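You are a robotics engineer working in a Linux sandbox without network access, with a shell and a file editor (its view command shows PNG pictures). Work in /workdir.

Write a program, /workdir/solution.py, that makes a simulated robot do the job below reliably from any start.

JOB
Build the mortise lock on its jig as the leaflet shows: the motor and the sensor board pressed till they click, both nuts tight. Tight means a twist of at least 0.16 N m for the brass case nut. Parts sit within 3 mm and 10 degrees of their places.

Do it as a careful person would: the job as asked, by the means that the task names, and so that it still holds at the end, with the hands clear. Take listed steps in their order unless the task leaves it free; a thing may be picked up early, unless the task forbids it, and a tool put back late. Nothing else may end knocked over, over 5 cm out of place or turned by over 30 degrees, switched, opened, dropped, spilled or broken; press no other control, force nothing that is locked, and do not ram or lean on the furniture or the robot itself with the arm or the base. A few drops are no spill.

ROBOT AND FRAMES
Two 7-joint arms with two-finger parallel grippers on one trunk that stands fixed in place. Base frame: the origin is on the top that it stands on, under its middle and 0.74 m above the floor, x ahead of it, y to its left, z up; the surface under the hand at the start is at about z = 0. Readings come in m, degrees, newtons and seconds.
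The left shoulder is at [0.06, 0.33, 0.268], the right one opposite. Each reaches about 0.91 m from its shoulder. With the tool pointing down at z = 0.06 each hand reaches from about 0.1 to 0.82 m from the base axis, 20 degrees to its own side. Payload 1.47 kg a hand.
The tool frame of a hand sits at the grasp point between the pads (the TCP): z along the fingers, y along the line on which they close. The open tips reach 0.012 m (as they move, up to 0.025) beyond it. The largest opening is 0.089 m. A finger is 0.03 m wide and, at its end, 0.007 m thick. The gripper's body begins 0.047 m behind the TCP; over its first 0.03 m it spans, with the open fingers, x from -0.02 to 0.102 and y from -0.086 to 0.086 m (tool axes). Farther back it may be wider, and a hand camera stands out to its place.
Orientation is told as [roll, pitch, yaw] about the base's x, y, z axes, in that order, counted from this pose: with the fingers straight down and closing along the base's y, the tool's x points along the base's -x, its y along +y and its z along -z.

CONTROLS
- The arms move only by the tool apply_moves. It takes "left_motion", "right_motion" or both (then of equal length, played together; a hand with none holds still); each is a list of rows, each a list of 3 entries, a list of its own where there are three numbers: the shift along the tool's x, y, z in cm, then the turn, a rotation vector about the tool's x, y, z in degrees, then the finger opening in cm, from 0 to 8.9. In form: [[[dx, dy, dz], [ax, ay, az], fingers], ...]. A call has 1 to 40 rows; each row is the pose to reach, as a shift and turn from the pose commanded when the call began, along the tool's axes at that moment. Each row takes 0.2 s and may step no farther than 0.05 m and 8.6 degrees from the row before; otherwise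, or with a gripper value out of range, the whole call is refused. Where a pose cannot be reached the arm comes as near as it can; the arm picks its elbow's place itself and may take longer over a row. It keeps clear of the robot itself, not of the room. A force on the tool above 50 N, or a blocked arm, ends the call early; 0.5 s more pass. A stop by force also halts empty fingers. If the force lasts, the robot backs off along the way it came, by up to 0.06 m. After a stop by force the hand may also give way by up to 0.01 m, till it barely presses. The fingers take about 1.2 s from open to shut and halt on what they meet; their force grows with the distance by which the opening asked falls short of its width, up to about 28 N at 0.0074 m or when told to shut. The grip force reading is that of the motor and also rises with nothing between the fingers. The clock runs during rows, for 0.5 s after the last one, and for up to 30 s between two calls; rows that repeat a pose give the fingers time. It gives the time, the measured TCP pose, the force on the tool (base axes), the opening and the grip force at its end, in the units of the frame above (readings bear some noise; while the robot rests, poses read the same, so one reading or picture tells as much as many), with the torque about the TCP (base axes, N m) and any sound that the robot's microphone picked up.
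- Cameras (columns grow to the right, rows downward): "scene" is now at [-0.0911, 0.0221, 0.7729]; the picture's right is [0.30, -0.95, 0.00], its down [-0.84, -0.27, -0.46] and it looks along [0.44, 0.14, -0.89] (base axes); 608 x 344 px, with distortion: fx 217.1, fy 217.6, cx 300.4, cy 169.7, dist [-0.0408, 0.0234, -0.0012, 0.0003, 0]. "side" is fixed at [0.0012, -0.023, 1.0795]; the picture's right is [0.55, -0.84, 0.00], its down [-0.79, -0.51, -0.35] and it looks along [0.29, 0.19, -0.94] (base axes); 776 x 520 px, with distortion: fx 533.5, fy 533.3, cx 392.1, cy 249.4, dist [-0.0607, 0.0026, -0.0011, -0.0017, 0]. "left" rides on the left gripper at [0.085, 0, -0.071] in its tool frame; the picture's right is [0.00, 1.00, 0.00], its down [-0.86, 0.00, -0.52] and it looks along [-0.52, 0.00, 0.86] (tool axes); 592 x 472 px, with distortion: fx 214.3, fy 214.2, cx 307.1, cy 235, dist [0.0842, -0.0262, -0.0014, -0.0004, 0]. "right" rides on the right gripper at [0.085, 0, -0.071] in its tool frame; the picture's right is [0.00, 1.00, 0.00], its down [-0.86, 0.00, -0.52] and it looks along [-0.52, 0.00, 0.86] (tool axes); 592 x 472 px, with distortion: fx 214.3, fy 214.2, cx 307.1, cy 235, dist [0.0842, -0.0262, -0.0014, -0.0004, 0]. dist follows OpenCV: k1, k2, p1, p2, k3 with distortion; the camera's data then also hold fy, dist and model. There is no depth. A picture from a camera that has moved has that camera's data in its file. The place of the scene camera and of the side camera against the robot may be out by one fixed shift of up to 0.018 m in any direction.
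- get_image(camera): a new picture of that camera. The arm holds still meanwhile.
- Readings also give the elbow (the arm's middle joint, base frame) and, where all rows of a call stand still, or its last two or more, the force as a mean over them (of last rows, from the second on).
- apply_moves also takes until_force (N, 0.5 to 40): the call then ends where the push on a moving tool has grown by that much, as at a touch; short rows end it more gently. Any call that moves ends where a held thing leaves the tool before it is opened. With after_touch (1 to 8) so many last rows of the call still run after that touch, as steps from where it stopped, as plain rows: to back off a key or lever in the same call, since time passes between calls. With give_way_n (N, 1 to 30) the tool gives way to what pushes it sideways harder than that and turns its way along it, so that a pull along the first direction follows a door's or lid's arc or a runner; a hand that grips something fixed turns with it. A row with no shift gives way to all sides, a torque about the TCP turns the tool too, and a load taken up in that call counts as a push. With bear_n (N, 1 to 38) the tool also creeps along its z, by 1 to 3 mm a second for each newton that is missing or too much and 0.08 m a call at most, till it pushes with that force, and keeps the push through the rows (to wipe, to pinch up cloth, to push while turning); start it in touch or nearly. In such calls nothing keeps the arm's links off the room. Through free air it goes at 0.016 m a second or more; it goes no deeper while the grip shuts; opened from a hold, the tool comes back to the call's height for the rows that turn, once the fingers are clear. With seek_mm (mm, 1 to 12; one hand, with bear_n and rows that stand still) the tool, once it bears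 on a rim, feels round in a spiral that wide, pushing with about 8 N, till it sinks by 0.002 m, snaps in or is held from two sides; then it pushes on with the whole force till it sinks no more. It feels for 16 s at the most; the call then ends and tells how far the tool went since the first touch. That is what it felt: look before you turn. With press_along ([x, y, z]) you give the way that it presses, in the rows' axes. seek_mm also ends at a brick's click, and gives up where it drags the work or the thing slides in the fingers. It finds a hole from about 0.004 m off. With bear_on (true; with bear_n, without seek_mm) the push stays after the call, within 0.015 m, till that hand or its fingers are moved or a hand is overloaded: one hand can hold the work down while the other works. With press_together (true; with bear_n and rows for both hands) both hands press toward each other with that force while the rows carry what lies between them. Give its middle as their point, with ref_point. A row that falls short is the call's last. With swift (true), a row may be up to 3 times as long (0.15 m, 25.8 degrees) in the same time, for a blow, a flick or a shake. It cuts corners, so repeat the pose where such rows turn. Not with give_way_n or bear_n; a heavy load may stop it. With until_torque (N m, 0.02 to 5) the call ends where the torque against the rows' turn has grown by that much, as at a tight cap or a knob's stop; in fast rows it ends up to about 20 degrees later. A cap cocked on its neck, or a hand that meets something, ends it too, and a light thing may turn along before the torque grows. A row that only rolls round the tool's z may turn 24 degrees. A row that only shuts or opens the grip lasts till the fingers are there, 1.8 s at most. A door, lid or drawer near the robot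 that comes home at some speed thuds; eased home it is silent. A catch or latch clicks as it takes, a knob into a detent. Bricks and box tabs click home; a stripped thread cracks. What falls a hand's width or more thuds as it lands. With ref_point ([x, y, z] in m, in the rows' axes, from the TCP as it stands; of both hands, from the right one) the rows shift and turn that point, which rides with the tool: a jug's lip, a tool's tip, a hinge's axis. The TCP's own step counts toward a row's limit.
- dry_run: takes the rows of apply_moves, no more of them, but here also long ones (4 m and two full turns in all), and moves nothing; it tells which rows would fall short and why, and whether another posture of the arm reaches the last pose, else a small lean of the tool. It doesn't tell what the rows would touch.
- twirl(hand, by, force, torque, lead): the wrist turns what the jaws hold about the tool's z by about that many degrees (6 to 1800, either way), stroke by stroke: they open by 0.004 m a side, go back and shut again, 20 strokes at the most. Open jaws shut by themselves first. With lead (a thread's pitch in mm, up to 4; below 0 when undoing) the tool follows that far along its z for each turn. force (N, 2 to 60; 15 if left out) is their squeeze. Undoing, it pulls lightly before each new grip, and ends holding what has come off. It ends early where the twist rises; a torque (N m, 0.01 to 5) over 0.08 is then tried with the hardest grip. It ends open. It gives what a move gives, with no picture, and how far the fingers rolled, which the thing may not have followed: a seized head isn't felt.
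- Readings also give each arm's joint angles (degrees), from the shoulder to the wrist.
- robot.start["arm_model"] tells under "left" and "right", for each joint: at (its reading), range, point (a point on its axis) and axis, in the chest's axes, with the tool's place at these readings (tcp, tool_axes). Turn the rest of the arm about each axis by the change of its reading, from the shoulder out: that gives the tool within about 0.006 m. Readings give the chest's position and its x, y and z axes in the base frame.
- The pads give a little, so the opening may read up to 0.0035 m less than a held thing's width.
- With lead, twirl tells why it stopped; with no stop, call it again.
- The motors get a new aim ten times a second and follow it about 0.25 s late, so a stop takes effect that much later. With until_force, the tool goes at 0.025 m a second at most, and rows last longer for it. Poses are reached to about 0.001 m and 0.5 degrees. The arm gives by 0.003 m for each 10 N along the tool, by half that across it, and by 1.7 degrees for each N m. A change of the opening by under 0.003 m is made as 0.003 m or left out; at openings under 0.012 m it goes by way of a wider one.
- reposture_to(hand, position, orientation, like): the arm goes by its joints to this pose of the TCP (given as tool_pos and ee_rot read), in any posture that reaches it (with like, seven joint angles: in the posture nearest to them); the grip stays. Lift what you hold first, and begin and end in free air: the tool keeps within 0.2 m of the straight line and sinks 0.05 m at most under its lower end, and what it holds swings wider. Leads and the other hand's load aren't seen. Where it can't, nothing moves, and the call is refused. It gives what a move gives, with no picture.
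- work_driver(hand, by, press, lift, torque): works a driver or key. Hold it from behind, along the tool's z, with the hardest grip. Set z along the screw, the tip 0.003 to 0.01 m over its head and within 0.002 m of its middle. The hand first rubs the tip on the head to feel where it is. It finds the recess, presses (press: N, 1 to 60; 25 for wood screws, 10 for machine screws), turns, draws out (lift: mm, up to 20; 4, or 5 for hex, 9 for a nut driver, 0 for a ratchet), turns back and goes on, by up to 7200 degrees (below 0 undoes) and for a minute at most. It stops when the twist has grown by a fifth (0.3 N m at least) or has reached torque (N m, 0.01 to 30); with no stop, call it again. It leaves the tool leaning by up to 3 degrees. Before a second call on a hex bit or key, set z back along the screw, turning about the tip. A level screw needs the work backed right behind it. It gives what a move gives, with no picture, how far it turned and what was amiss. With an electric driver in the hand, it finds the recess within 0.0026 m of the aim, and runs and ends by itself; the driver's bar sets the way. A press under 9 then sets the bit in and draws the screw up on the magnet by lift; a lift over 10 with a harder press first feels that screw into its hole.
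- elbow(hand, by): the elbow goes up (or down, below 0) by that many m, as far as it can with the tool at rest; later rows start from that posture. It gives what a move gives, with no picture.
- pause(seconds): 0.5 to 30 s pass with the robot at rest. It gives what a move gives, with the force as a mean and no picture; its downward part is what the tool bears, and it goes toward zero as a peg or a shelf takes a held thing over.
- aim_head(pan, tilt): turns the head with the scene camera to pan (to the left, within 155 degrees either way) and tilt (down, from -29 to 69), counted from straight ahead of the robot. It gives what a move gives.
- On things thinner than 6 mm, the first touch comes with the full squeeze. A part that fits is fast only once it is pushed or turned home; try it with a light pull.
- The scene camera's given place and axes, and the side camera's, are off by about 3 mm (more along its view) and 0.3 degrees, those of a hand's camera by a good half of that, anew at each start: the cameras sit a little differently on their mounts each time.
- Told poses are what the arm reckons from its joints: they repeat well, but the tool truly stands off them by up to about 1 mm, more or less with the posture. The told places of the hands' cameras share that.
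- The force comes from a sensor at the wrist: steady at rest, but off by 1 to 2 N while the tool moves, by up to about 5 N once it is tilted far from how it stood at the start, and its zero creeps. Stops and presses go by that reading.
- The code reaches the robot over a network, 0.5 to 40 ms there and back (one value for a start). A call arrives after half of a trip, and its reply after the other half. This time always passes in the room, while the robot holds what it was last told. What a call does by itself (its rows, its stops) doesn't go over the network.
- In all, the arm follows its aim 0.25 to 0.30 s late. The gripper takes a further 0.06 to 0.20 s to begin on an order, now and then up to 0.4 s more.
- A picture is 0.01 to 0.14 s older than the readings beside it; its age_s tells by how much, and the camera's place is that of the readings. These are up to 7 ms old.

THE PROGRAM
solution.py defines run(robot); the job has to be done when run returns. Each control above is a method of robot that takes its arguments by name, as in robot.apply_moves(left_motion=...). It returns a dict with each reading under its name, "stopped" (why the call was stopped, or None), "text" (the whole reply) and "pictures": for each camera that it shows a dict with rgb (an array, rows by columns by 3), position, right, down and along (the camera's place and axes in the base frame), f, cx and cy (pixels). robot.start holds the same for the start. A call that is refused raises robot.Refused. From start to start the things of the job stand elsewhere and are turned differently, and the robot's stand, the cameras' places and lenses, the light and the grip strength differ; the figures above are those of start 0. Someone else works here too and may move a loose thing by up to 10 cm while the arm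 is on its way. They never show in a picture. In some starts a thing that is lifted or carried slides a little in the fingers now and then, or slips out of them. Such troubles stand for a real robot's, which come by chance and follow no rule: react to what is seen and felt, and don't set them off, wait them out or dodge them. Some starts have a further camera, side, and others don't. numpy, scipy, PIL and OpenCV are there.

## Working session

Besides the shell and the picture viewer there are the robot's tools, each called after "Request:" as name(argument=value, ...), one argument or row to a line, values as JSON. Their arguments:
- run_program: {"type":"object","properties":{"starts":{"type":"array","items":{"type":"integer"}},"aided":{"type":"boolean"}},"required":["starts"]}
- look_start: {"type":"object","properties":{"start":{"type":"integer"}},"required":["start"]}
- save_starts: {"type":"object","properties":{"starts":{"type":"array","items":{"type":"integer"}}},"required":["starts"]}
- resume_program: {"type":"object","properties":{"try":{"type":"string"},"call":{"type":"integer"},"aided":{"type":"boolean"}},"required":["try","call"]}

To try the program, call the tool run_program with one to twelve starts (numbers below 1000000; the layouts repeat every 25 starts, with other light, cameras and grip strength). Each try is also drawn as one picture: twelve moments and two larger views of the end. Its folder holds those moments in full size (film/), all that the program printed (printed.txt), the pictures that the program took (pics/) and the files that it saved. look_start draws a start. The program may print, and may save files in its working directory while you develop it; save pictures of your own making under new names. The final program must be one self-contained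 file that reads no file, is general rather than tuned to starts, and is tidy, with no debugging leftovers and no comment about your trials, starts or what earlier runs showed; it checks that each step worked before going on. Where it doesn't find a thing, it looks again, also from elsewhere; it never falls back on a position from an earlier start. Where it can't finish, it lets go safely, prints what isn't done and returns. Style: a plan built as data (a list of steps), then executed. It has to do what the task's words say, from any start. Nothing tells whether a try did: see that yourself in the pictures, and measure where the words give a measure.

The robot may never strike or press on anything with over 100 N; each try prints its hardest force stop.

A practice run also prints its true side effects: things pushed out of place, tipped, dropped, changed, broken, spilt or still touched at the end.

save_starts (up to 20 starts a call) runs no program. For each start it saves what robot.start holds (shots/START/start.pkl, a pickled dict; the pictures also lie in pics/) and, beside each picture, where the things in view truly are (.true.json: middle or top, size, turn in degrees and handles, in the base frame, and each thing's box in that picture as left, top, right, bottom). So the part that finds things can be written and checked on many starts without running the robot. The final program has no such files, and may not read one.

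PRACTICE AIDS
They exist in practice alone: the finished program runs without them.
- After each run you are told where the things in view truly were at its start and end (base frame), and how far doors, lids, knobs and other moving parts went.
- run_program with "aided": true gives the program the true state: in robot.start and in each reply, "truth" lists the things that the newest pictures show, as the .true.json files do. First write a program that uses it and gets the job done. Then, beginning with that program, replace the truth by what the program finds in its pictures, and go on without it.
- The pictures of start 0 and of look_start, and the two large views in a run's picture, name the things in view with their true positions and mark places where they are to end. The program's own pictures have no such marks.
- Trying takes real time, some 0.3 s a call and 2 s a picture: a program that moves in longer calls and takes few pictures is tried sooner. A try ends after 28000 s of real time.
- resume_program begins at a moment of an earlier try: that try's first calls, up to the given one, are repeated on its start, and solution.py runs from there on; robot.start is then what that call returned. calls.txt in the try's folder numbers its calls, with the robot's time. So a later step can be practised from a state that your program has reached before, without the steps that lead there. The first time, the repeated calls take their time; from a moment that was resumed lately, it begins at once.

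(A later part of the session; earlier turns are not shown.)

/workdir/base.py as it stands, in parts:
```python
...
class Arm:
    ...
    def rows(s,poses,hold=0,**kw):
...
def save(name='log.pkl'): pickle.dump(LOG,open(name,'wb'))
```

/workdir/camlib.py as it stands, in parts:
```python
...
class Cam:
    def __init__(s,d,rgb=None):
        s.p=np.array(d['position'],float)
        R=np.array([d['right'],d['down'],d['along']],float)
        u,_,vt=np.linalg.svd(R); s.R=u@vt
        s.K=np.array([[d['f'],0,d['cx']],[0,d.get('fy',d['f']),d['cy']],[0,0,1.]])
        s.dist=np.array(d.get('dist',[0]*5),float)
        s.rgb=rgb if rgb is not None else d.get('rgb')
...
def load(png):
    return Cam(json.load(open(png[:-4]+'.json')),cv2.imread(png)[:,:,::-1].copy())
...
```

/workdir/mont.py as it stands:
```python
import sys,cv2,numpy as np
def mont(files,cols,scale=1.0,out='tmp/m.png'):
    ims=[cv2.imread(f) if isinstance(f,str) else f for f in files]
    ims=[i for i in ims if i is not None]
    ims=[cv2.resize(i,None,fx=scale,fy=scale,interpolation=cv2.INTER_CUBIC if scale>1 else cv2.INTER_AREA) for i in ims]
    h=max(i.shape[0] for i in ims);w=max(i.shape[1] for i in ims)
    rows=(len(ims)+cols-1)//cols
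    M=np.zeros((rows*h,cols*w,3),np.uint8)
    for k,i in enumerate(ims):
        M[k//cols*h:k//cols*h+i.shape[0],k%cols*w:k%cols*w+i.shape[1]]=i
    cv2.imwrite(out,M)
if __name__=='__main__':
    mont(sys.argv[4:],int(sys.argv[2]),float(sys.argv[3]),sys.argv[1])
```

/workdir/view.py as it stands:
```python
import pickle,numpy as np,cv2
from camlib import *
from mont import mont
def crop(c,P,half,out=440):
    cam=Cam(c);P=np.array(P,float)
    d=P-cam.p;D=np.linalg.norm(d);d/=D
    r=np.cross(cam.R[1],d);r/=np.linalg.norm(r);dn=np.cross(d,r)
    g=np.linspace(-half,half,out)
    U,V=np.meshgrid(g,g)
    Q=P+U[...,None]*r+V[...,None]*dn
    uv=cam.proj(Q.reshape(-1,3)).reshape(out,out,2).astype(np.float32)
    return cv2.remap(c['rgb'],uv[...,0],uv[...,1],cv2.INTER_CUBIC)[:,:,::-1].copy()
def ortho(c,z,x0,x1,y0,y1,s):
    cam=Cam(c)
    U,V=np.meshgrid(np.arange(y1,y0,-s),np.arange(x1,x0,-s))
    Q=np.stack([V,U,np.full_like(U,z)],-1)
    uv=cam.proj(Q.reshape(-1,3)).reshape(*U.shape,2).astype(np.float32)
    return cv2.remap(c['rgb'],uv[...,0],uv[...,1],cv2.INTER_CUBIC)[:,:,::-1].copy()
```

View /workdir/tmp/m.png

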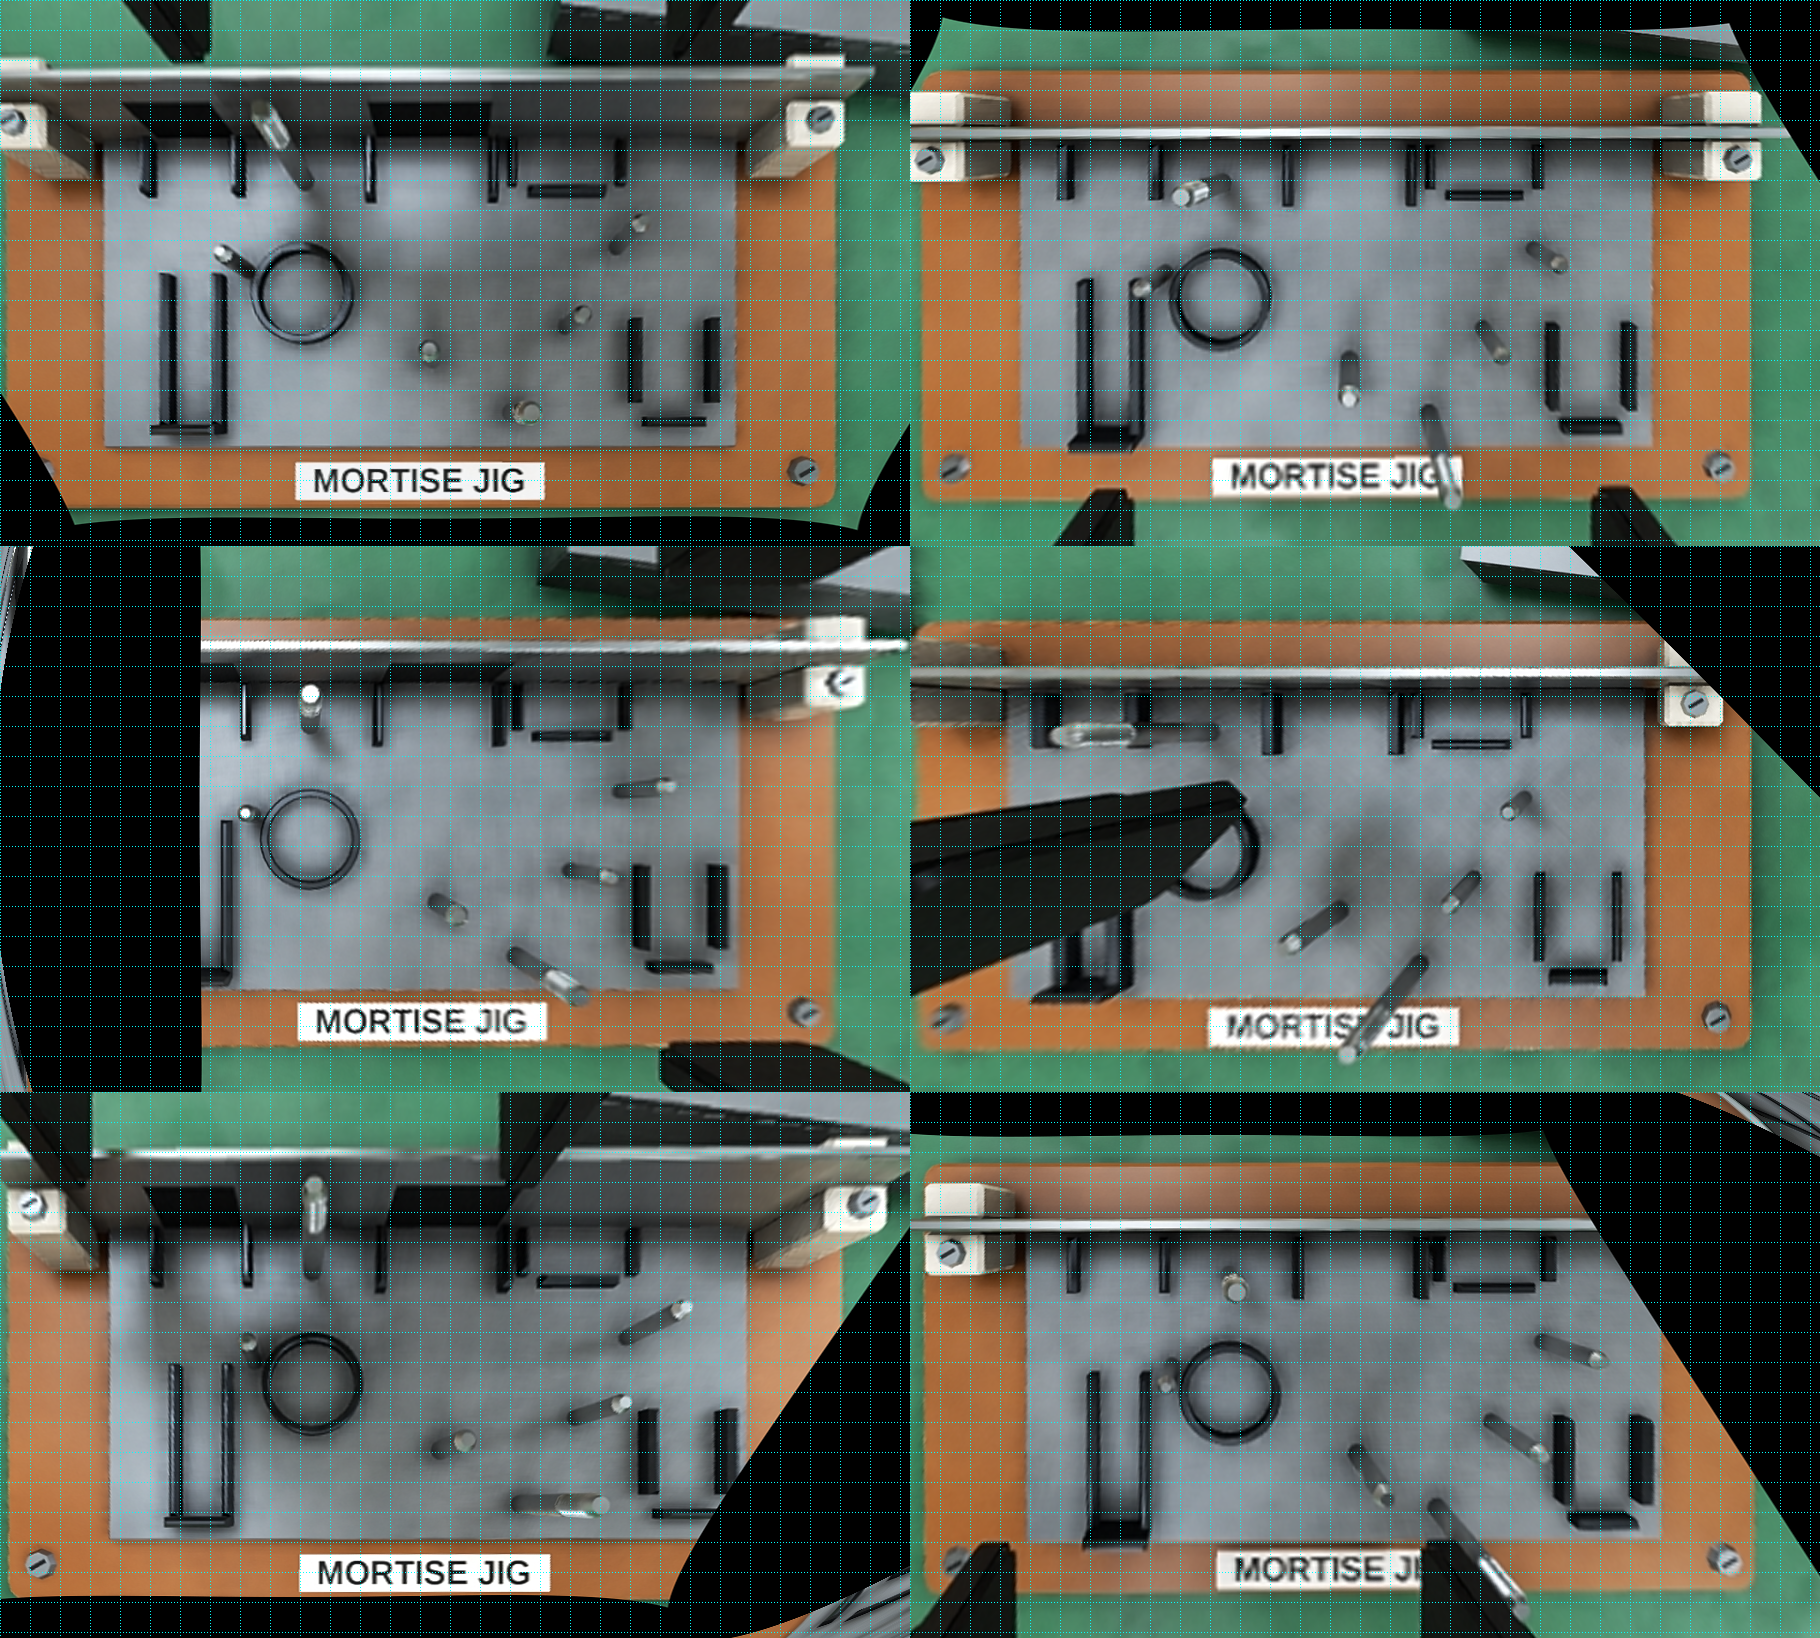

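```bash
cd /workdir; python3 - <<'E'
from view import *
L=pickle.load(open('runs/003_start0/log.pkl','rb'))
ims=[ortho(L[i],0.017,0.235,0.385,0.025,0.30,0.00015) for i in (1,5)]
for im in ims:
    for k in range(0,im.shape[0],100): im[k,::5]=(255,255,0)
    for k in range(0,im.shape[1],100): im[::5,k]=(255,255,0)
mont(ims,1,1,'tmp/m.png')
E
```

```text
(no output)
```

View /workdir/tmp/m.png

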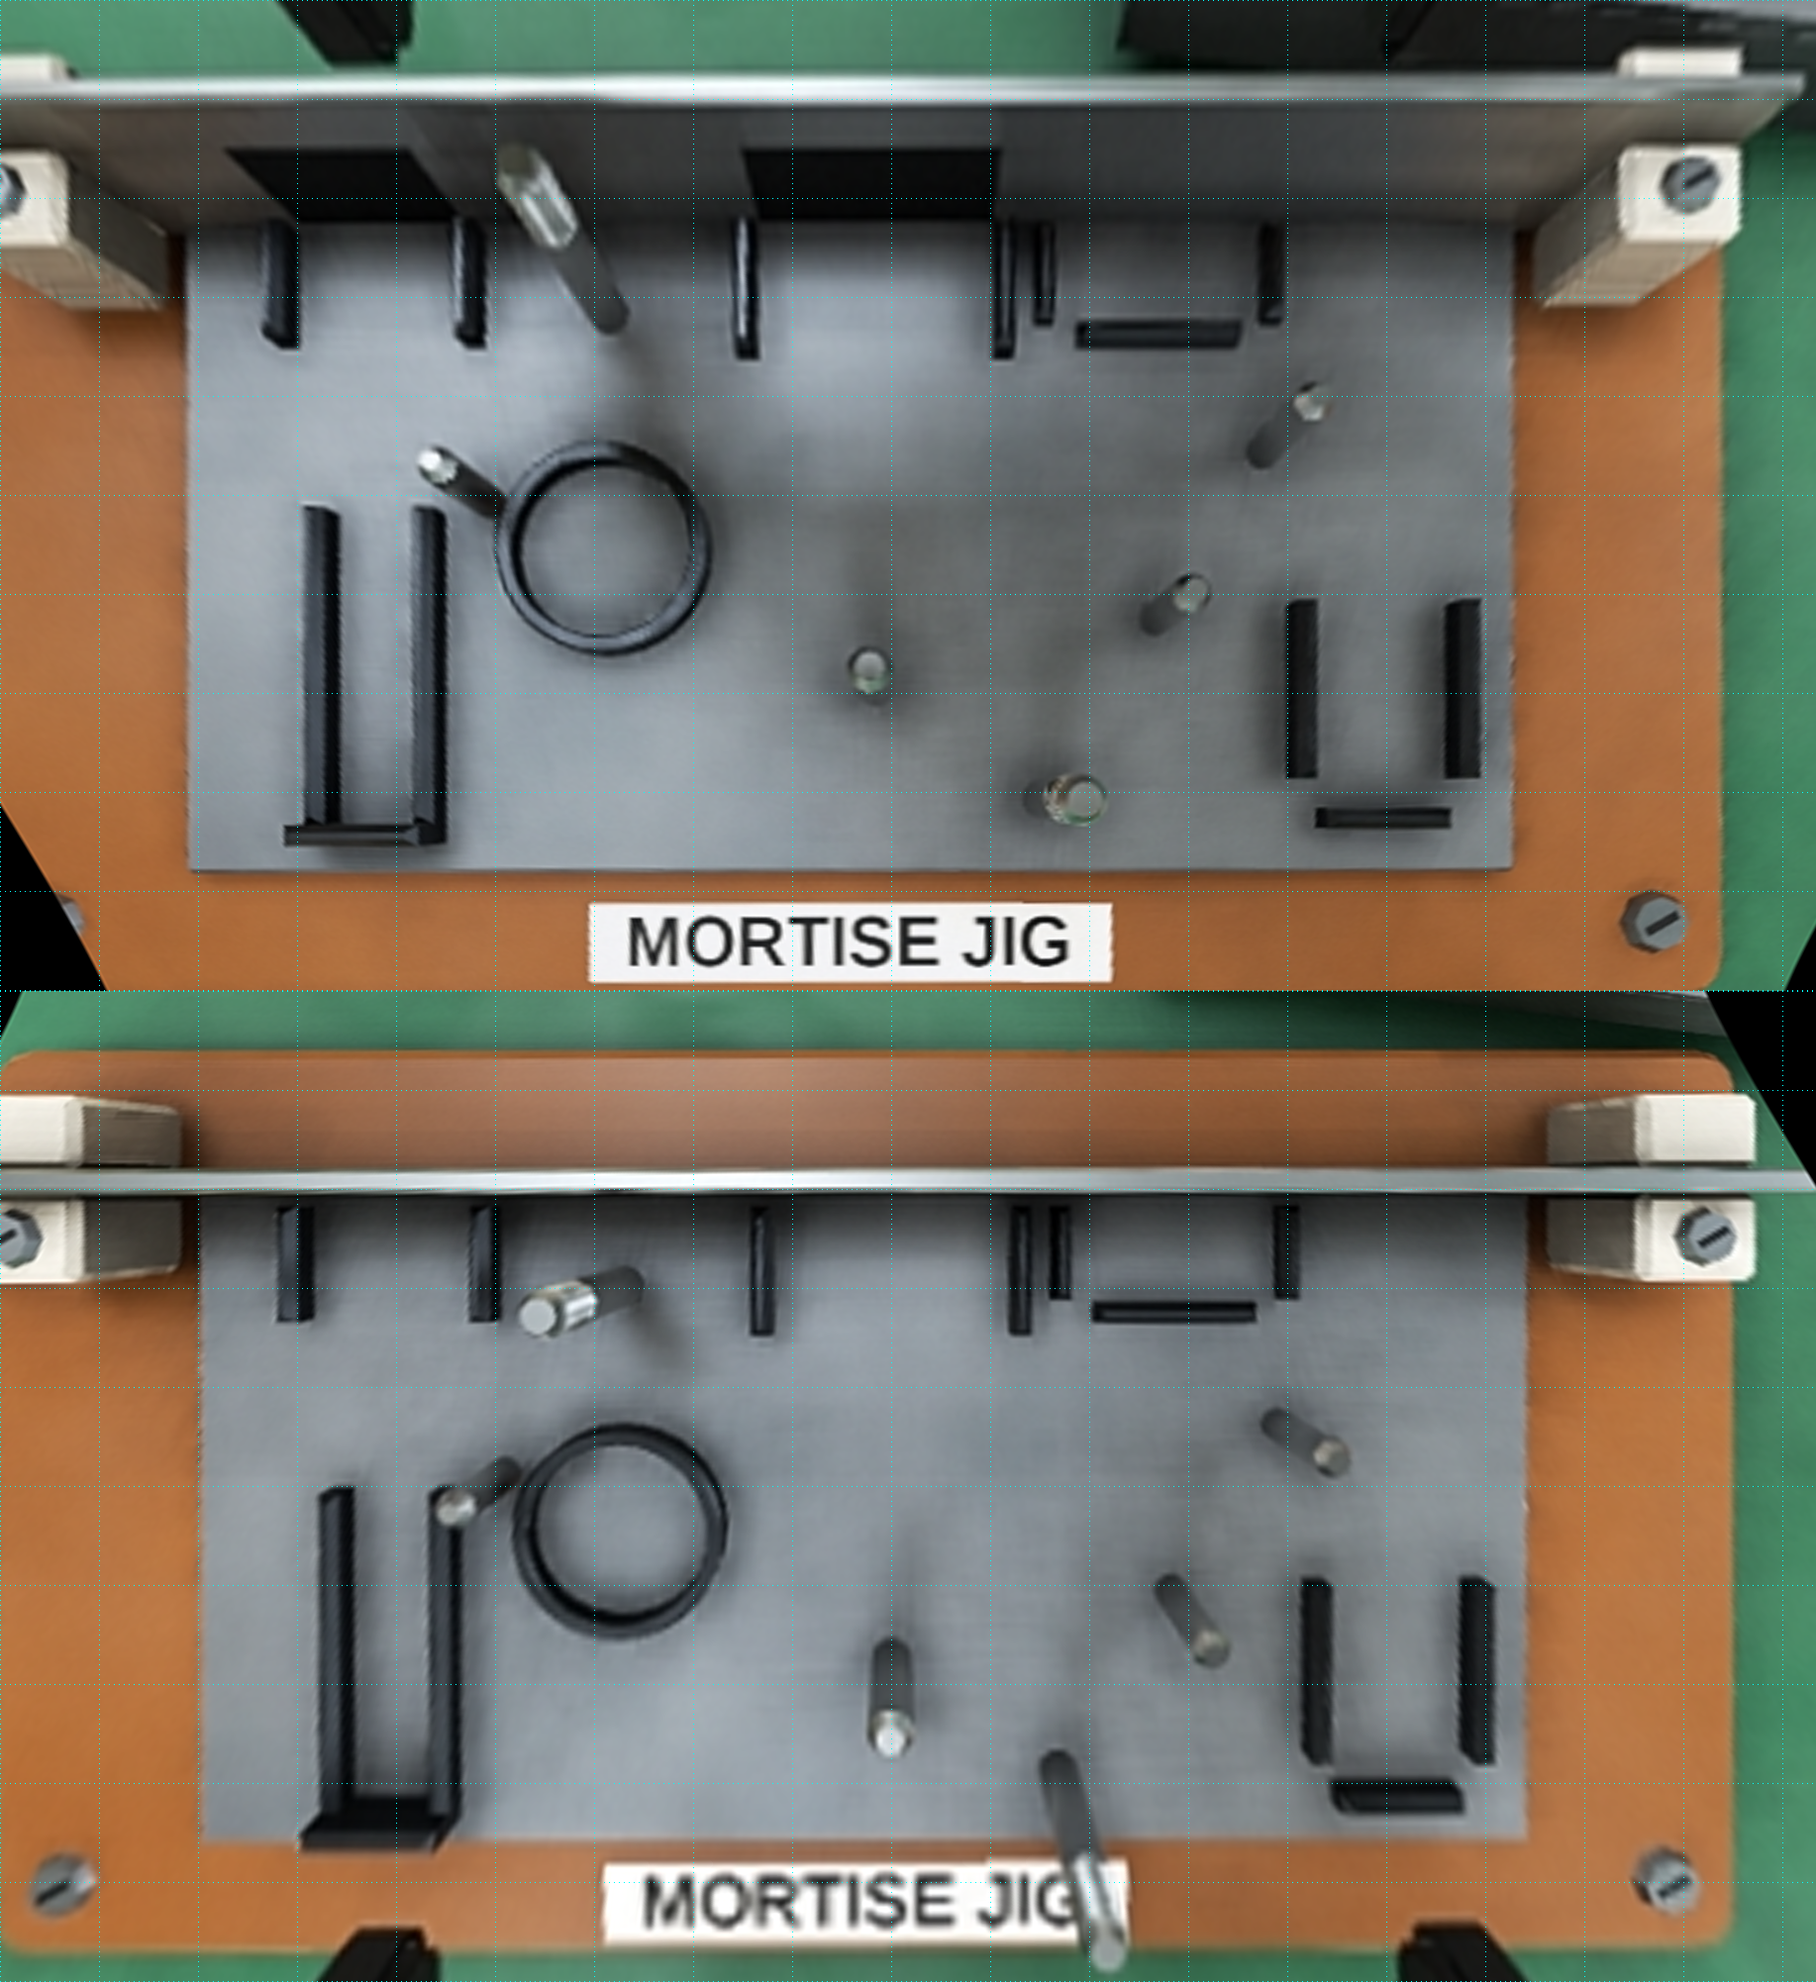

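```bash
mkdir -p /workdir/src; cd /workdir; cat > src/a_geom.py <<'E'
import itertools
from dataclasses import dataclass, field

import cv2
import numpy as np
from scipy import ndimage
from scipy.spatial import ConvexHull
from scipy.spatial.transform import Rotation


# ---------------------------------------------------------------- poses (mm, degrees)

def pose(x=0.0, y=0.0, z=0.0, yaw=0.0):
    return twist([x, y, z, 0.0, 0.0, yaw])


def twist(v):
    """The pose with shift v[:3] and rotation vector v[3:]."""
    T = np.eye(4)
    T[:3, :3] = cv2.Rodrigues(np.radians(np.array(v[3:6], float)))[0]
    T[:3, 3] = v[:3]
    return T


def untwist(T):
    return np.r_[T[:3, 3], Rotation.from_matrix(T[:3, :3]).as_rotvec(degrees=True)]


def inv(T):
    I = np.eye(4)
    I[:3, :3] = T[:3, :3].T
    I[:3, 3] = -T[:3, :3].T @ T[:3, 3]
    return I


def apply(T, points):
    return np.asarray(points, float) @ T[:3, :3].T + T[:3, 3]


def wrap(angle, period=360.0):
    return (angle + period / 2) % period - period / 2


def yaw_of(T):
    return np.degrees(np.arctan2(T[1, 0], T[0, 0]))


def tilt_of(T):
    return np.degrees(np.arccos(np.clip(T[2, 2], -1, 1)))


norm = np.linalg.norm


# ---------------------------------------------------------------- shapes

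def rect(x0, x1, y0, y1):
    return np.array([[x0, y0], [x1, y0], [x1, y1], [x0, y1]], float)


def rounded(x0, x1, y0, y1, r):
    corners = rect(x0 + r, x1 - r, y0 + r, y1 - r)
    arcs = np.radians(180 + 90 * np.arange(4)[:, None] + np.array([0, 22.5, 45, 67.5, 90]))
    return (corners[:, None] + r * np.stack([np.cos(arcs), np.sin(arcs)], -1)).reshape(-1, 2)


def disc(x, y, r, n=24):
    a = np.arange(n) * 2 * np.pi / n
    return np.array([x, y]) + r * (1 + np.pi ** 2 / (3 * n * n)) * np.c_[np.cos(a), np.sin(a)]


def level(outline, z):
    return np.c_[outline, np.full(len(outline), z)]


def prism(outline, z0, z1):
    return np.r_[level(outline, z0), level(outline, z1)]


def box(x0, x1, y0, y1, z0, z1):
    return prism(rect(x0, x1, y0, y1), z0, z1)


@dataclass
class Piece:
    """A convex solid, or a flat marking or hole (points in order, anticlockwise from above)."""
    points: np.ndarray
    colour: str = ''
    edges: str = 'all'          # which edges show: all, outline, top or none
    shade: int = 0              # -1 darker than what surrounds it, +1 lighter, 0 either
    flat: bool = False


class Shape:
    """A rigid thing made of pieces, with the edges that a camera can see on it."""

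    def __init__(self, pieces):
        self.pieces = pieces
        self.points = np.concatenate([p.points for p in pieces])
        self.planes, rows, first = [], [], 0
        for piece in pieces:
            for i, j, n1, n2 in self._rim(piece) if piece.flat else self._hull(piece):
                top = min(piece.points[[i, j], 2]) > piece.points[:, 2].max() - 1e-6
                if piece.edges == 'none' or (piece.edges == 'top' and not top):
                    continue
                crease = piece.flat or (piece.edges != 'outline' and n1 @ n2 < 0.88)
                rows.append((first + i, first + j, n1, n2, crease, piece.shade, piece.points.mean(0)))
            first += len(piece.points)
        self.i, self.j, self.n1, self.n2, self.crease, self.shade, self.middle = map(np.array, zip(*rows))

    @staticmethod
    def _rim(piece):
        n = len(piece.points)
        up = np.cross(piece.points, np.roll(piece.points, -1, 0)).sum(0)
        return [(i, (i + 1) % n, up / norm(up), up / norm(up)) for i in range(n)]

    def _hull(self, piece):
        hull = ConvexHull(piece.points)
        self.planes.append(np.unique(hull.equations.round(5), axis=0))
        normals, edges = hull.equations[:, :3], []
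        for f, (corners, beside) in enumerate(zip(hull.simplices, hull.neighbors)):
            for k, g in enumerate(beside):
                if g > f and normals[f] @ normals[g] < 0.9999:
                    edges.append((*np.delete(corners, k), normals[f], normals[g]))
        return edges

    def hides(self, eye, points):
        """Which points lie behind one of the solids, seen from the eye."""
        rays = points - eye
        reach = 1 - 0.15 / norm(rays, axis=1)
        hidden = np.zeros(len(points), bool)
        for planes in self.planes:
            rate = rays @ planes[:, :3].T
            rate[np.abs(rate) < 1e-9] = 1e-9
            at = -(planes[:, :3] @ eye + planes[:, 3] + 0.08) / rate
            enter = np.where(rate < 0, at, 0).max(1)
            hidden |= enter < np.minimum(np.where(rate > 0, at, 1).min(1), reach)
        return hidden
E
cat > src/b_edges.py <<'E'


# ---------------------------------------------------------------- pictures and edge fitting

class View:
    """A picture with its lens, the camera's pose and a mask of the pixels worth using."""

    def __init__(self, picture):
        self.rgb = np.asarray(picture['rgb'])[:, :, :3].astype(np.float32)
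        self.height, self.width = self.rgb.shape[:2]
        self.focal = np.array([picture['f'], picture.get('fy', picture['f'])], float)
        self.centre = np.array([picture['cx'], picture['cy']], float)
        self.dist = np.array(picture.get('dist', np.zeros(5)), float)
        u, _, vt = np.linalg.svd(np.array([picture[k] for k in ('right', 'down', 'along')], float).T)
        self.told = np.eye(4)
        self.told[:3, :3] = u @ vt
        self.told[:3, 3] = 1000 * np.asarray(picture['position'], float)
        self.pose = self.told
        self.free = np.ones((self.height, self.width), np.uint8)

    def project(self, points):
        """Pixels of points in the camera's frame; the lens is taken as linear far outside the picture."""
        xy = points[..., :2] / np.maximum(points[..., 2:], 5.0)
        x, y = xy[..., 0], xy[..., 1]
        k1, k2, p1, p2, k3 = self.dist
        r2 = np.minimum(x * x + y * y, 3.0)
        radial = 1 + r2 * (k1 + r2 * (k2 + r2 * k3))
        a, b = np.clip(x, -2, 2), np.clip(y, -2, 2)
        bent = np.stack([x * radial + 2 * p1 * a * b + p2 * (r2 + 2 * a * a),
                         y * radial + p1 * (r2 + 2 * b * b) + 2 * p2 * a * b], -1)
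        return bent * self.focal + self.centre

    def pixels(self, points):
        return self.project(apply(inv(self.pose), points))

    def look_up(self, image, uv, border=cv2.BORDER_CONSTANT):
        uv = uv.astype(np.float32)
        how = cv2.INTER_NEAREST if image.dtype == np.uint8 else cv2.INTER_LINEAR
        return cv2.remap(image, uv[..., 0], uv[..., 1], how, borderMode=border)


class Sites:
    """Short stretches of a shape's visible edges, each with the colour steps found across it."""
    STEP = 0.5

    def __init__(self, view, shape, to_camera, reach, free=None, spacing=5.0):
        self.view, self.shape = view, shape
        eye = inv(to_camera)[:3, 3]
        a, b = shape.points[shape.i], shape.points[shape.j]
        front1, front2 = (((eye - a) * n).sum(1) > 0 for n in (shape.n1, shape.n2))
        seen = np.flatnonzero((front1 != front2) | (shape.crease & front1))
        span = norm(view.project(apply(to_camera, a[seen])) - view.project(apply(to_camera, b[seen])), axis=1)
        count = np.clip(np.round(span / spacing), 1, 150).astype(int)
        edge = np.repeat(seen, count)
        share = np.repeat(1.0 / count, count)
        t = (np.arange(len(edge)) - np.repeat(np.cumsum(count) - count, count) + 0.5) * share
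        run = b[edge] - a[edge]
        points = a[edge] + run * t[:, None]
        uv = view.project(apply(to_camera, points))
        along = view.project(apply(to_camera, points + run * share[:, None] / 2)) - uv
        length = 2 * norm(along, axis=1)
        normal = np.c_[along[:, 1], -along[:, 0]] * 2 / np.maximum(length, 1e-6)[:, None]
        inward = view.project(apply(to_camera, points + 0.05 * (shape.middle[edge] - points))) - uv
        normal *= np.where((inward * normal).sum(1) > 0, -1, 1)[:, None]
        keep = (length > 0.3) & (length < 4 * spacing) & (apply(to_camera, points)[:, 2] > 20)
        if len(edge):
            across = uv[:, None] + normal[:, None] * np.array([-2.0, 0.0, 2.0])[:, None]
            keep &= view.look_up(view.free if free is None else free, across).all(1)
            keep[keep] = ~shape.hides(eye, points[keep])
        self.edge, self.t, self.points = edge[keep], t[keep], points[keep]
        self.uv, self.normal, self.length = uv[keep], normal[keep], length[keep]
        self.offset = self.strength = np.zeros((0, 3))
        if keep.any():
            self._measure(along[keep], reach)

    def _measure(self, along, reach):
        steps = np.arange(-reach - 1.5, reach + 1.6, self.STEP)
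        line = self.uv[:, None] + self.normal[:, None] * steps[:, None]
        profile = np.mean([self.view.look_up(self.view.rgb, line + along[:, None] * k, cv2.BORDER_REPLICATE)
                           for k in (-0.72, -0.24, 0.24, 0.72)], 0)
        slope = ndimage.gaussian_filter1d(profile, 1.0, axis=1, order=1, mode='nearest') / self.STEP
        size = norm(slope, axis=2)
        left, middle, right = size[:, :-2], size[:, 1:-1], size[:, 2:]
        shade = self.shape.shade[self.edge][:, None]
        peak = (middle > left) & (middle >= right) & (slope[:, 1:-1].sum(2) * shade <= 0)
        offset = steps[1:-1] + self.STEP * 0.5 * (right - left) / np.maximum(2 * middle - left - right, 1e-6)
        height = np.where(peak & (np.abs(offset) <= reach), middle, 0)
        best = np.argsort(-height, axis=1)[:, :3]
        height = np.take_along_axis(height, best, 1)
        self.offset = np.where(height > 0, np.take_along_axis(offset, best, 1), 0)
        self.strength = height ** 2 / (height ** 2 + 12.0 ** 2) * np.sqrt(height / (height[:, :1] + 1e-6))

    def shift(self, to_camera):
        """How far each site moves across its edge when the shape stands at this pose."""
        return ((self.view.project(apply(to_camera, self.points)) - self.uv) * self.normal).sum(1)


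@dataclass
class Fit:
    x: np.ndarray
    match: float                # share of the visible edge length that lies on a colour step
    length: float               # visible edge length, pixels
    spread: np.ndarray          # standard errors of x
    pose: np.ndarray = None


def fit_edges(shape, views, to_cameras, prior, reach=4.0, masks=None, start=None):
    """Finds the x, of about the prior's size, for which to_cameras(x) lays the edges onto the pictures."""
    prior = np.asarray(prior, float)
    x = np.zeros(len(prior)) if start is None else np.array(start, float)
    masks = masks or [None] * len(views)
    for width in ([reach] if reach > 3 else []) + [3.0, 2.0]:
        base, at = x.copy(), to_cameras(x)
        sites = [Sites(v, shape, T, width, m) for v, T, m in zip(views, at, masks)]
        length = np.concatenate([s.length for s in sites])
        if length.sum() < 10:
            return Fit(x, 0.0, 0.0, prior)
        offset = np.concatenate([s.offset for s in sites])
        strength = np.concatenate([s.strength for s in sites])
        J = np.stack([np.concatenate([s.shift(T) for s, T in zip(sites, to_cameras(x + d))]) / 0.02
                      for d in 0.02 * np.eye(len(x))], 1)
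        for sigma in np.geomspace(width / 2, 0.55, 8):
            miss = offset - (J @ (x - base))[:, None]
            like = strength * np.exp(-0.5 * (miss / sigma) ** 2)
            share = like / (like.sum(1, keepdims=True) + 0.25)
            weight = length / 5.0 / sigma ** 2
            H = (J.T * weight * share.sum(1)) @ J + np.diag(prior ** -2)
            x = x + np.linalg.solve(H, J.T @ (weight * (share * miss).sum(1)) - x / prior ** 2)
    miss = offset - (J @ (x - base))[:, None]
    match = (strength * np.exp(-0.5 * (miss / 0.7) ** 2)).max(1) @ length / length.sum()
    return Fit(x, match, length.sum(), np.sqrt(np.diag(np.linalg.inv(H))))


def fit_pose(shape, views, guess, prior, reach=4.0, masks=None):
    """Refines a pose in the base frame; the prior gives six sizes along and about the guess's axes."""
    cameras = [inv(v.pose) @ guess for v in views]
    fit = fit_edges(shape, views, lambda x: [C @ twist(x) for C in cameras],
                    np.maximum(prior, 1e-3), reach, masks)
    fit.pose = guess @ twist(fit.x)
    return fit
E
cat > dev.py <<'E'
import glob,pickle
for f in ('src/a_geom.py','src/b_edges.py'): exec(open('/workdir/'+f).read())
from mont import mont
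np.set_printoptions(precision=2,suppress=True,linewidth=200)
def draw(view,shape,T,scale=3,pad=25,sites=True,roi=None,size=None):
    C=inv(view.pose)@T
    s=Sites(view,shape,C,2.0,spacing=3.0)
    uv=view.project(apply(C,shape.points))
    x0,y0=np.maximum(uv.min(0)-pad,0).astype(int);x1,y1=np.minimum(uv.max(0)+pad,[view.width,view.height]).astype(int)
    if roi: x0,y0,x1,y1=roi
    if size: scale=size/max(x1-x0,y1-y0,1)
    if x1-x0<2 or y1-y0<2: return np.zeros((10,10,3),np.uint8)
    im=cv2.resize(view.rgb[y0:y1,x0:x1,::-1].astype(np.uint8),None,fx=scale,fy=scale,interpolation=cv2.INTER_CUBIC)
    if sites:
        for p in s.uv:
            q=(p-[x0,y0]+0.5)*scale-0.5
            cv2.circle(im,(int(q[0]*16),int(q[1]*16)),16,(255,0,255),-1,cv2.LINE_AA,4)
    return im
def static_mask(rgbs):
    sd=np.std(np.array(rgbs,np.float32),0).mean(2); mean=np.mean(rgbs,(0,3))
    m=(np.max(rgbs,(0,3))<95); m[405:]=1
    m=cv2.dilate(cv2.morphologyEx(m.astype(np.uint8),cv2.MORPH_CLOSE,np.ones((25,25))),np.ones((9,9)))
    return (1-m).astype(np.uint8)
def model_fit(build,params,views,T0,poseprior,fixed=(),sig=1.5,iters=(5,3,2,2,2),perview=(0.15,0.05),verbose=True):
    """joint fit of model parameters, object pose and small per-view corrections"""
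    names=[k for k in params if k not in fixed];P=dict(params);T=T0.copy();nv=len(views);D=np.zeros((nv,6));Tt=np.zeros(6)
    for width in iters:
        shape=Shape(build(P));n=len(names)+6+6*nv
        dV=[(np.concatenate([p.points for p in build({**P,k:P[k]+0.02})])-shape.points) for k in names]
        Js=[];S=[]
        for vi,v in enumerate(views):
            C=twist(D[vi])@inv(v.pose)@T
            s=Sites(v,shape,C,width);S.append(s);J=np.zeros((len(s.t),n))
            for k,dv in enumerate(dV):
                dp=dv[shape.i[s.edge]]*(1-s.t[:,None])+dv[shape.j[s.edge]]*s.t[:,None]
                if np.any(dp): J[:,k]=((v.project(apply(C,s.points+dp))-s.uv)*s.normal).sum(1)/0.02
            for k,d in enumerate(0.02*np.eye(6)):
                J[:,len(names)+k]=s.shift(C@twist(d))/0.02
                J[:,len(names)+6+6*vi+k]=s.shift(twist(d)@C)/0.02
            Js.append(J)
        J=np.concatenate(Js);off=np.concatenate([s.offset for s in S]);st=np.concatenate([s.strength for s in S]);ln=np.concatenate([s.length for s in S])
        prior=np.r_[[sig]*len(names),np.maximum(poseprior,1e-3),([perview[0]]*3+[perview[1]]*3)*nv]
        cur=np.r_[[P[k]-params[k] for k in names],Tt,D.ravel()];x=np.zeros(n)
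        for sigma in np.geomspace(width/2,0.55,8):
            miss=off-(J@x)[:,None];like=st*np.exp(-0.5*(miss/sigma)**2);share=like/(like.sum(1,keepdims=True)+0.25);w=ln/5/sigma**2
            H=(J.T*w*share.sum(1))@J+np.diag(prior**-2.)
            x=x+np.linalg.solve(H,J.T@(w*(share*miss).sum(1))-(x+cur)/prior**2)
        for k,nm in enumerate(names):P[nm]+=x[k]
        T=T@twist(x[len(names):len(names)+6]);Tt+=x[len(names):len(names)+6];D+=x[len(names)+6:].reshape(nv,6)
    sd=np.sqrt(np.diag(np.linalg.inv(H)))
    match=(st*np.exp(-0.5*(miss/0.7)**2)).max(1)@ln/ln.sum()
    if verbose:
        print('match',round(match,3),'pose',untwist(T))
        print(', '.join(f'{k}={P[k]:.2f}'+(f'(±{sd[i]:.1f})' if sd[i]>0.12 else '') for i,k in enumerate(names)))
    return P,T,D
E
cat > fitjig.py <<'E'
from dev import *
L=pickle.load(open('runs/003_start0/log.pkl','rb'))
mask=static_mask([c['rgb'] for c in L if c['side']=='right'])
cv2.imwrite('tmp/mask.png',mask*255); np.save('tmp/mask.npy',mask)
P0=dict(bz=-3,bt=14,bx=128,by0=-68,by1=71,py=48.7,px=100,lx=39,ly0=-66,ly1=-54,fh=25,ft=3,fx=123,
 rh=3.5,rw=3.1,rt=1.0,eh=9,
 la=-85.1,lb=-57,lv=30.1, sa=-78.6,sb=-62.5,s1=5.4,s0=-42.3,
 da=-15.3,db=23.2,dv=28.3, ba=29.2,bb=63.4,bv=33.5,bc0=34.2,bc1=58.2,bcv=31.4,
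 ma=67.7,mb=91.6,m0=-35.3,m1=-8.5,mc0=70.5,mc1=88.8,mcv=-41.3,
 rx=-37.2,ry=-0.3,rr=16,rgh=3,
 p1x=-54.3,p1y=6.4,p1r=2.5,p1h=15, pAx=-36.2,pAy=34.6,pAr=2.75,pAh=34,pBx=29,pBy=-38.5,pBr=2.75,pBh=34,
 ptx=2.9,pty=-19.4,ptr=3,pth=18, psx=62.1,psy=14.1,psr=2.5,psh=15, plx=46,ply=-11.4,plr=2.5,plh=15,
 cx0=104,cx1=120,cy0=36,cy1=48.7,cy2=52,cy3=61,ch=21,w1a=-83,w1b=-58,w2a=-14,w2b=21,wh=16)
def build(p):
    class O: pass
    o=O();o.__dict__.update(p)
    def railx(x,y0,y1,h=o.rh): return Piece(np.r_[level(rect(x-o.rw/2,x+o.rw/2,y0,y1),0),level(rect(x-o.rt/2,x+o.rt/2,y0,y1),h),level(rect(x-o.rw/2,x+o.rw/2,y0,y1),h-1.2)],edges='outline',shade=-1)
    def raily(y,x0,x1,h=o.rh): return Piece(np.r_[level(rect(x0,x1,y-o.rw/2,y+o.rw/2),0),level(rect(x0,x1,y-o.rt/2,y+o.rt/2),h),level(rect(x0,x1,y-o.rw/2,y+o.rw/2),h-1.2)],edges='outline',shade=-1)
    def pin(n): 
        x,y,r,h=[p[n+k] for k in 'xyrh']
        return Piece(np.r_[prism(disc(x,y,r,12),0,h-1.2),level(disc(x,y,r-1,12),h)],edges='outline')
    out=[Piece(prism(rounded(-o.bx,o.bx,o.by0,o.by1,6),o.bz-o.bt,o.bz),edges='all'),
     Piece(box(-o.px,o.px,-o.py,o.py,o.bz,0),edges='top'),
     Piece(level(rect(-o.lx,o.lx,o.ly0,o.ly1),o.bz+0.2),flat=True,shade=1),
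     Piece(box(-o.fx,o.fx,o.py,o.py+o.ft,o.bz,o.fh),edges='top'),
     railx(o.la,o.lv,o.py),railx(o.lb,o.lv,o.py),railx(o.sa,o.s0,o.s1),railx(o.sb,o.s0,o.s1),raily(o.s0-o.rw/2,o.sa-o.rw/2,o.sb+o.rw/2,o.eh),
     railx(o.da,o.dv,o.py),railx(o.db,o.dv,o.py),railx(o.ba,o.bv,o.py),railx(o.bb,o.bv,o.py),raily(o.bcv,o.bc0,o.bc1),
     railx(o.ma,o.m0,o.m1),railx(o.mb,o.m0,o.m1),raily(o.mcv,o.mc0,o.mc1),
     Piece(np.r_[prism(disc(o.rx,o.ry,o.rr),0,o.rgh-1.2),level(disc(o.rx,o.ry,o.rr-1),o.rgh)],edges='outline',shade=-1)]+[pin(n) for n in ('p1','pA','pB','pt','ps','pl')]
    for s in (-1,1):
        a,b=sorted((s*o.cx0,s*o.cx1))
        out+=[Piece(box(a,b,o.cy0,o.cy1,o.bz,o.ch)),Piece(box(a,b,o.cy2,o.cy3,o.bz,o.ch))]
    for a,b in ((o.w1a,o.w1b),(o.w2a,o.w2b)):
        out.append(Piece(np.array([[a,o.py-.1,0.3],[b,o.py-.1,0.3],[b,o.py-.1,o.wh],[a,o.py-.1,o.wh]]),flat=True,shade=-1))
    return out
if __name__=='__main__':
    V=[]
    for c in L:
        if c['tag']=='jig' and c['side']=='right':
            v=View(c);v.free=mask;V.append(v)
    T=pose(385-0.15*545,300-0.15*866,17,-90)
    shape=Shape(build(P0))
    for v in V:
        f=fit_pose(shape,[v],T,[2,2,2,1,1,1],6)
        v.pose=T@inv(f.pose)@v.pose
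        print(f.x,round(f.match,2),f.spread)
    P,T,D=model_fit(build,P0,V,T,[1e-3]*6,fixed=('px',),perview=(1,0.5),iters=(6,4,3,2,2,2))
    for v,d in zip(V,D): v.pose=v.pose@inv(twist(d))
    shape=Shape(build(P))
    pickle.dump((P,T,[v.pose for v in V]),open('tmp/jig.pkl','wb'))
    mont([draw(V[i],shape,T,3) for i in (1,9)],1,1,'tmp/m.png')
E
time python3 fitjig.py
```

```text
[-0.28 -1.5   0.61 -1.31 -0.86  0.25] 0.45 [0.03 0.02 0.03 0.06 0.03 0.02]
[-1.42 -1.18  0.32 -0.74 -0.33 -0.18] 0.44 [0.03 0.02 0.03 0.05 0.03 0.01]
[-2.11  0.09 -0.02 -1.15 -0.03 -0.09] 0.49 [0.03 0.02 0.03 0.06 0.03 0.02]
[-1.26  1.41  0.1  -0.69  0.25 -0.09] 0.59 [0.02 0.02 0.04 0.05 0.04 0.02]
[-0.2   1.06  1.07  2.52  0.5   0.29] 0.4 [0.03 0.02 0.04 0.04 0.04 0.02]
[1.28 0.53 0.39 1.92 0.19 0.04] 0.41 [0.04 0.01 0.04 0.03 0.03 0.01]
[ 2.08  0.57  0.6   0.36  0.07 -0.01] 0.55 [0.03 0.02 0.04 0.04 0.03 0.02]
[ 1.28 -1.32 -0.08 -0.25  0.22 -0.01] 0.58 [0.03 0.02 0.04 0.05 0.03 0.02]
[ 0.88 -1.33  0.01  0.02  0.17 -0.11] 0.52 [0.02 0.02 0.03 0.05 0.02 0.01]
[ 1.65  0.53  0.36  0.36  0.07 -0.12] 0.52 [0.03 0.02 0.04 0.03 0.03 0.01]
[0.98 0.25 0.3  1.93 0.21 0.08] 0.45 [0.03 0.01 0.03 0.03 0.03 0.01]
[-0.58  0.51 -0.31  1.68 -0.24  0.23] 0.45 [0.03 0.02 0.04 0.04 0.03 0.02]
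[-1.79  1.2  -0.24 -0.18 -0.13  0.16] 0.57 [0.03 0.03 0.04 0.05 0.04 0.02]
[-2.2   0.1  -0.75 -2.15 -0.27 -0.02] 0.49 [0.03 0.02 0.03 0.07 0.04 0.02]
[-1.41 -1.53 -0.41 -0.79  0.55  0.13] 0.48 [0.03 0.01 0.03 0.05 0.03 0.02]
[-0.45 -1.76 -0.41 -1.76 -0.37  0.1 ] 0.47 [0.03 0.02 0.03 0.06 0.03 0.02]
[ 0.18 -1.51 -0.67  1.55  0.75 -0.31] 0.36 [0.04 0.03 0.03 0.07 0.04 0.03]
[-0.69 -1.03  1.17 -0.65 -0.06  0.11] 0.47 [0.02 0.01 0.03 0.04 0.03 0.01]
[-1.46  0.14  0.45 -1.29  0.1   0.04] 0.48 [0.02 0.02 0.03 0.06 0.03 0.02]
[-1.17  1.11  0.14  0.07  0.05  0.19] 0.5 [0.02 0.02 0.03 0.05 0.03 0.02]
[ 0.11  0.61 -0.3   1.63  0.54  0.07] 0.41 [0.02 0.02 0.04 0.03 0.03 0.01]
[ 1.53  0.29  0.12  1.7   0.4  -0.08] 0.39 [0.03 0.02 0.03 0.03 0.03 0.01]
[ 1.7   0.63 -1.37 -1.49  0.42 -0.21] 0.43 [0.03 0.02 0.04 0.04 0.04 0.02]
[ 1.69 -1.1   0.52 -0.33 -0.07  0.01] 0.58 [0.02 0.02 0.03 0.04 0.04 0.02]
match 0.642 pose [303.25 170.1   17.    -0.     0.   -90.  ]
bz=-2.94, bt=14.00(±1.5), bx=127.82, by0=-68.50, by1=70.15, py=48.80, lx=40.25, ly0=-66.26, ly1=-54.10, fh=24.27, ft=1.95, fx=121.02, rh=4.76, rw=2.98, rt=1.16, eh=8.39, la=-84.44, lb=-56.27, lv=30.28, sa=-78.46, sb=-62.35, s1=5.03, s0=-41.75, da=-15.13, db=23.05, dv=28.21, ba=29.18, bb=63.10, bv=33.20, bc0=34.20, bc1=58.00, bcv=31.15, ma=67.33, mb=91.20, m0=-35.04, m1=-9.16, mc0=70.27, mc1=88.06, mcv=-41.13, rx=-36.28, ry=-0.92, rr=15.58, rgh=4.57, p1x=-54.43, p1y=6.94, p1r=2.47, p1h=14.09(±0.1), pAx=-36.24, pAy=35.22, pAr=2.95, pAh=30.94, pBx=29.09, pBy=-38.18, pBr=2.92, pBh=31.12, ptx=4.02, pty=-21.09, ptr=2.97, pth=19.15, psx=62.21, psy=14.07, psr=2.45, psh=16.93(±0.1), plx=46.11, ply=-11.09, plr=2.46, plh=14.70(±0.1), cx0=104.89, cx1=120.39, cy0=37.91, cy1=48.65, cy2=52.86, cy3=61.49, ch=18.74, w1a=-82.71, w1b=-57.79, w2a=-13.47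, w2b=21.51, wh=15.62
real	0m8.761s
user	0m10.646s
sys	0m0.899s
```

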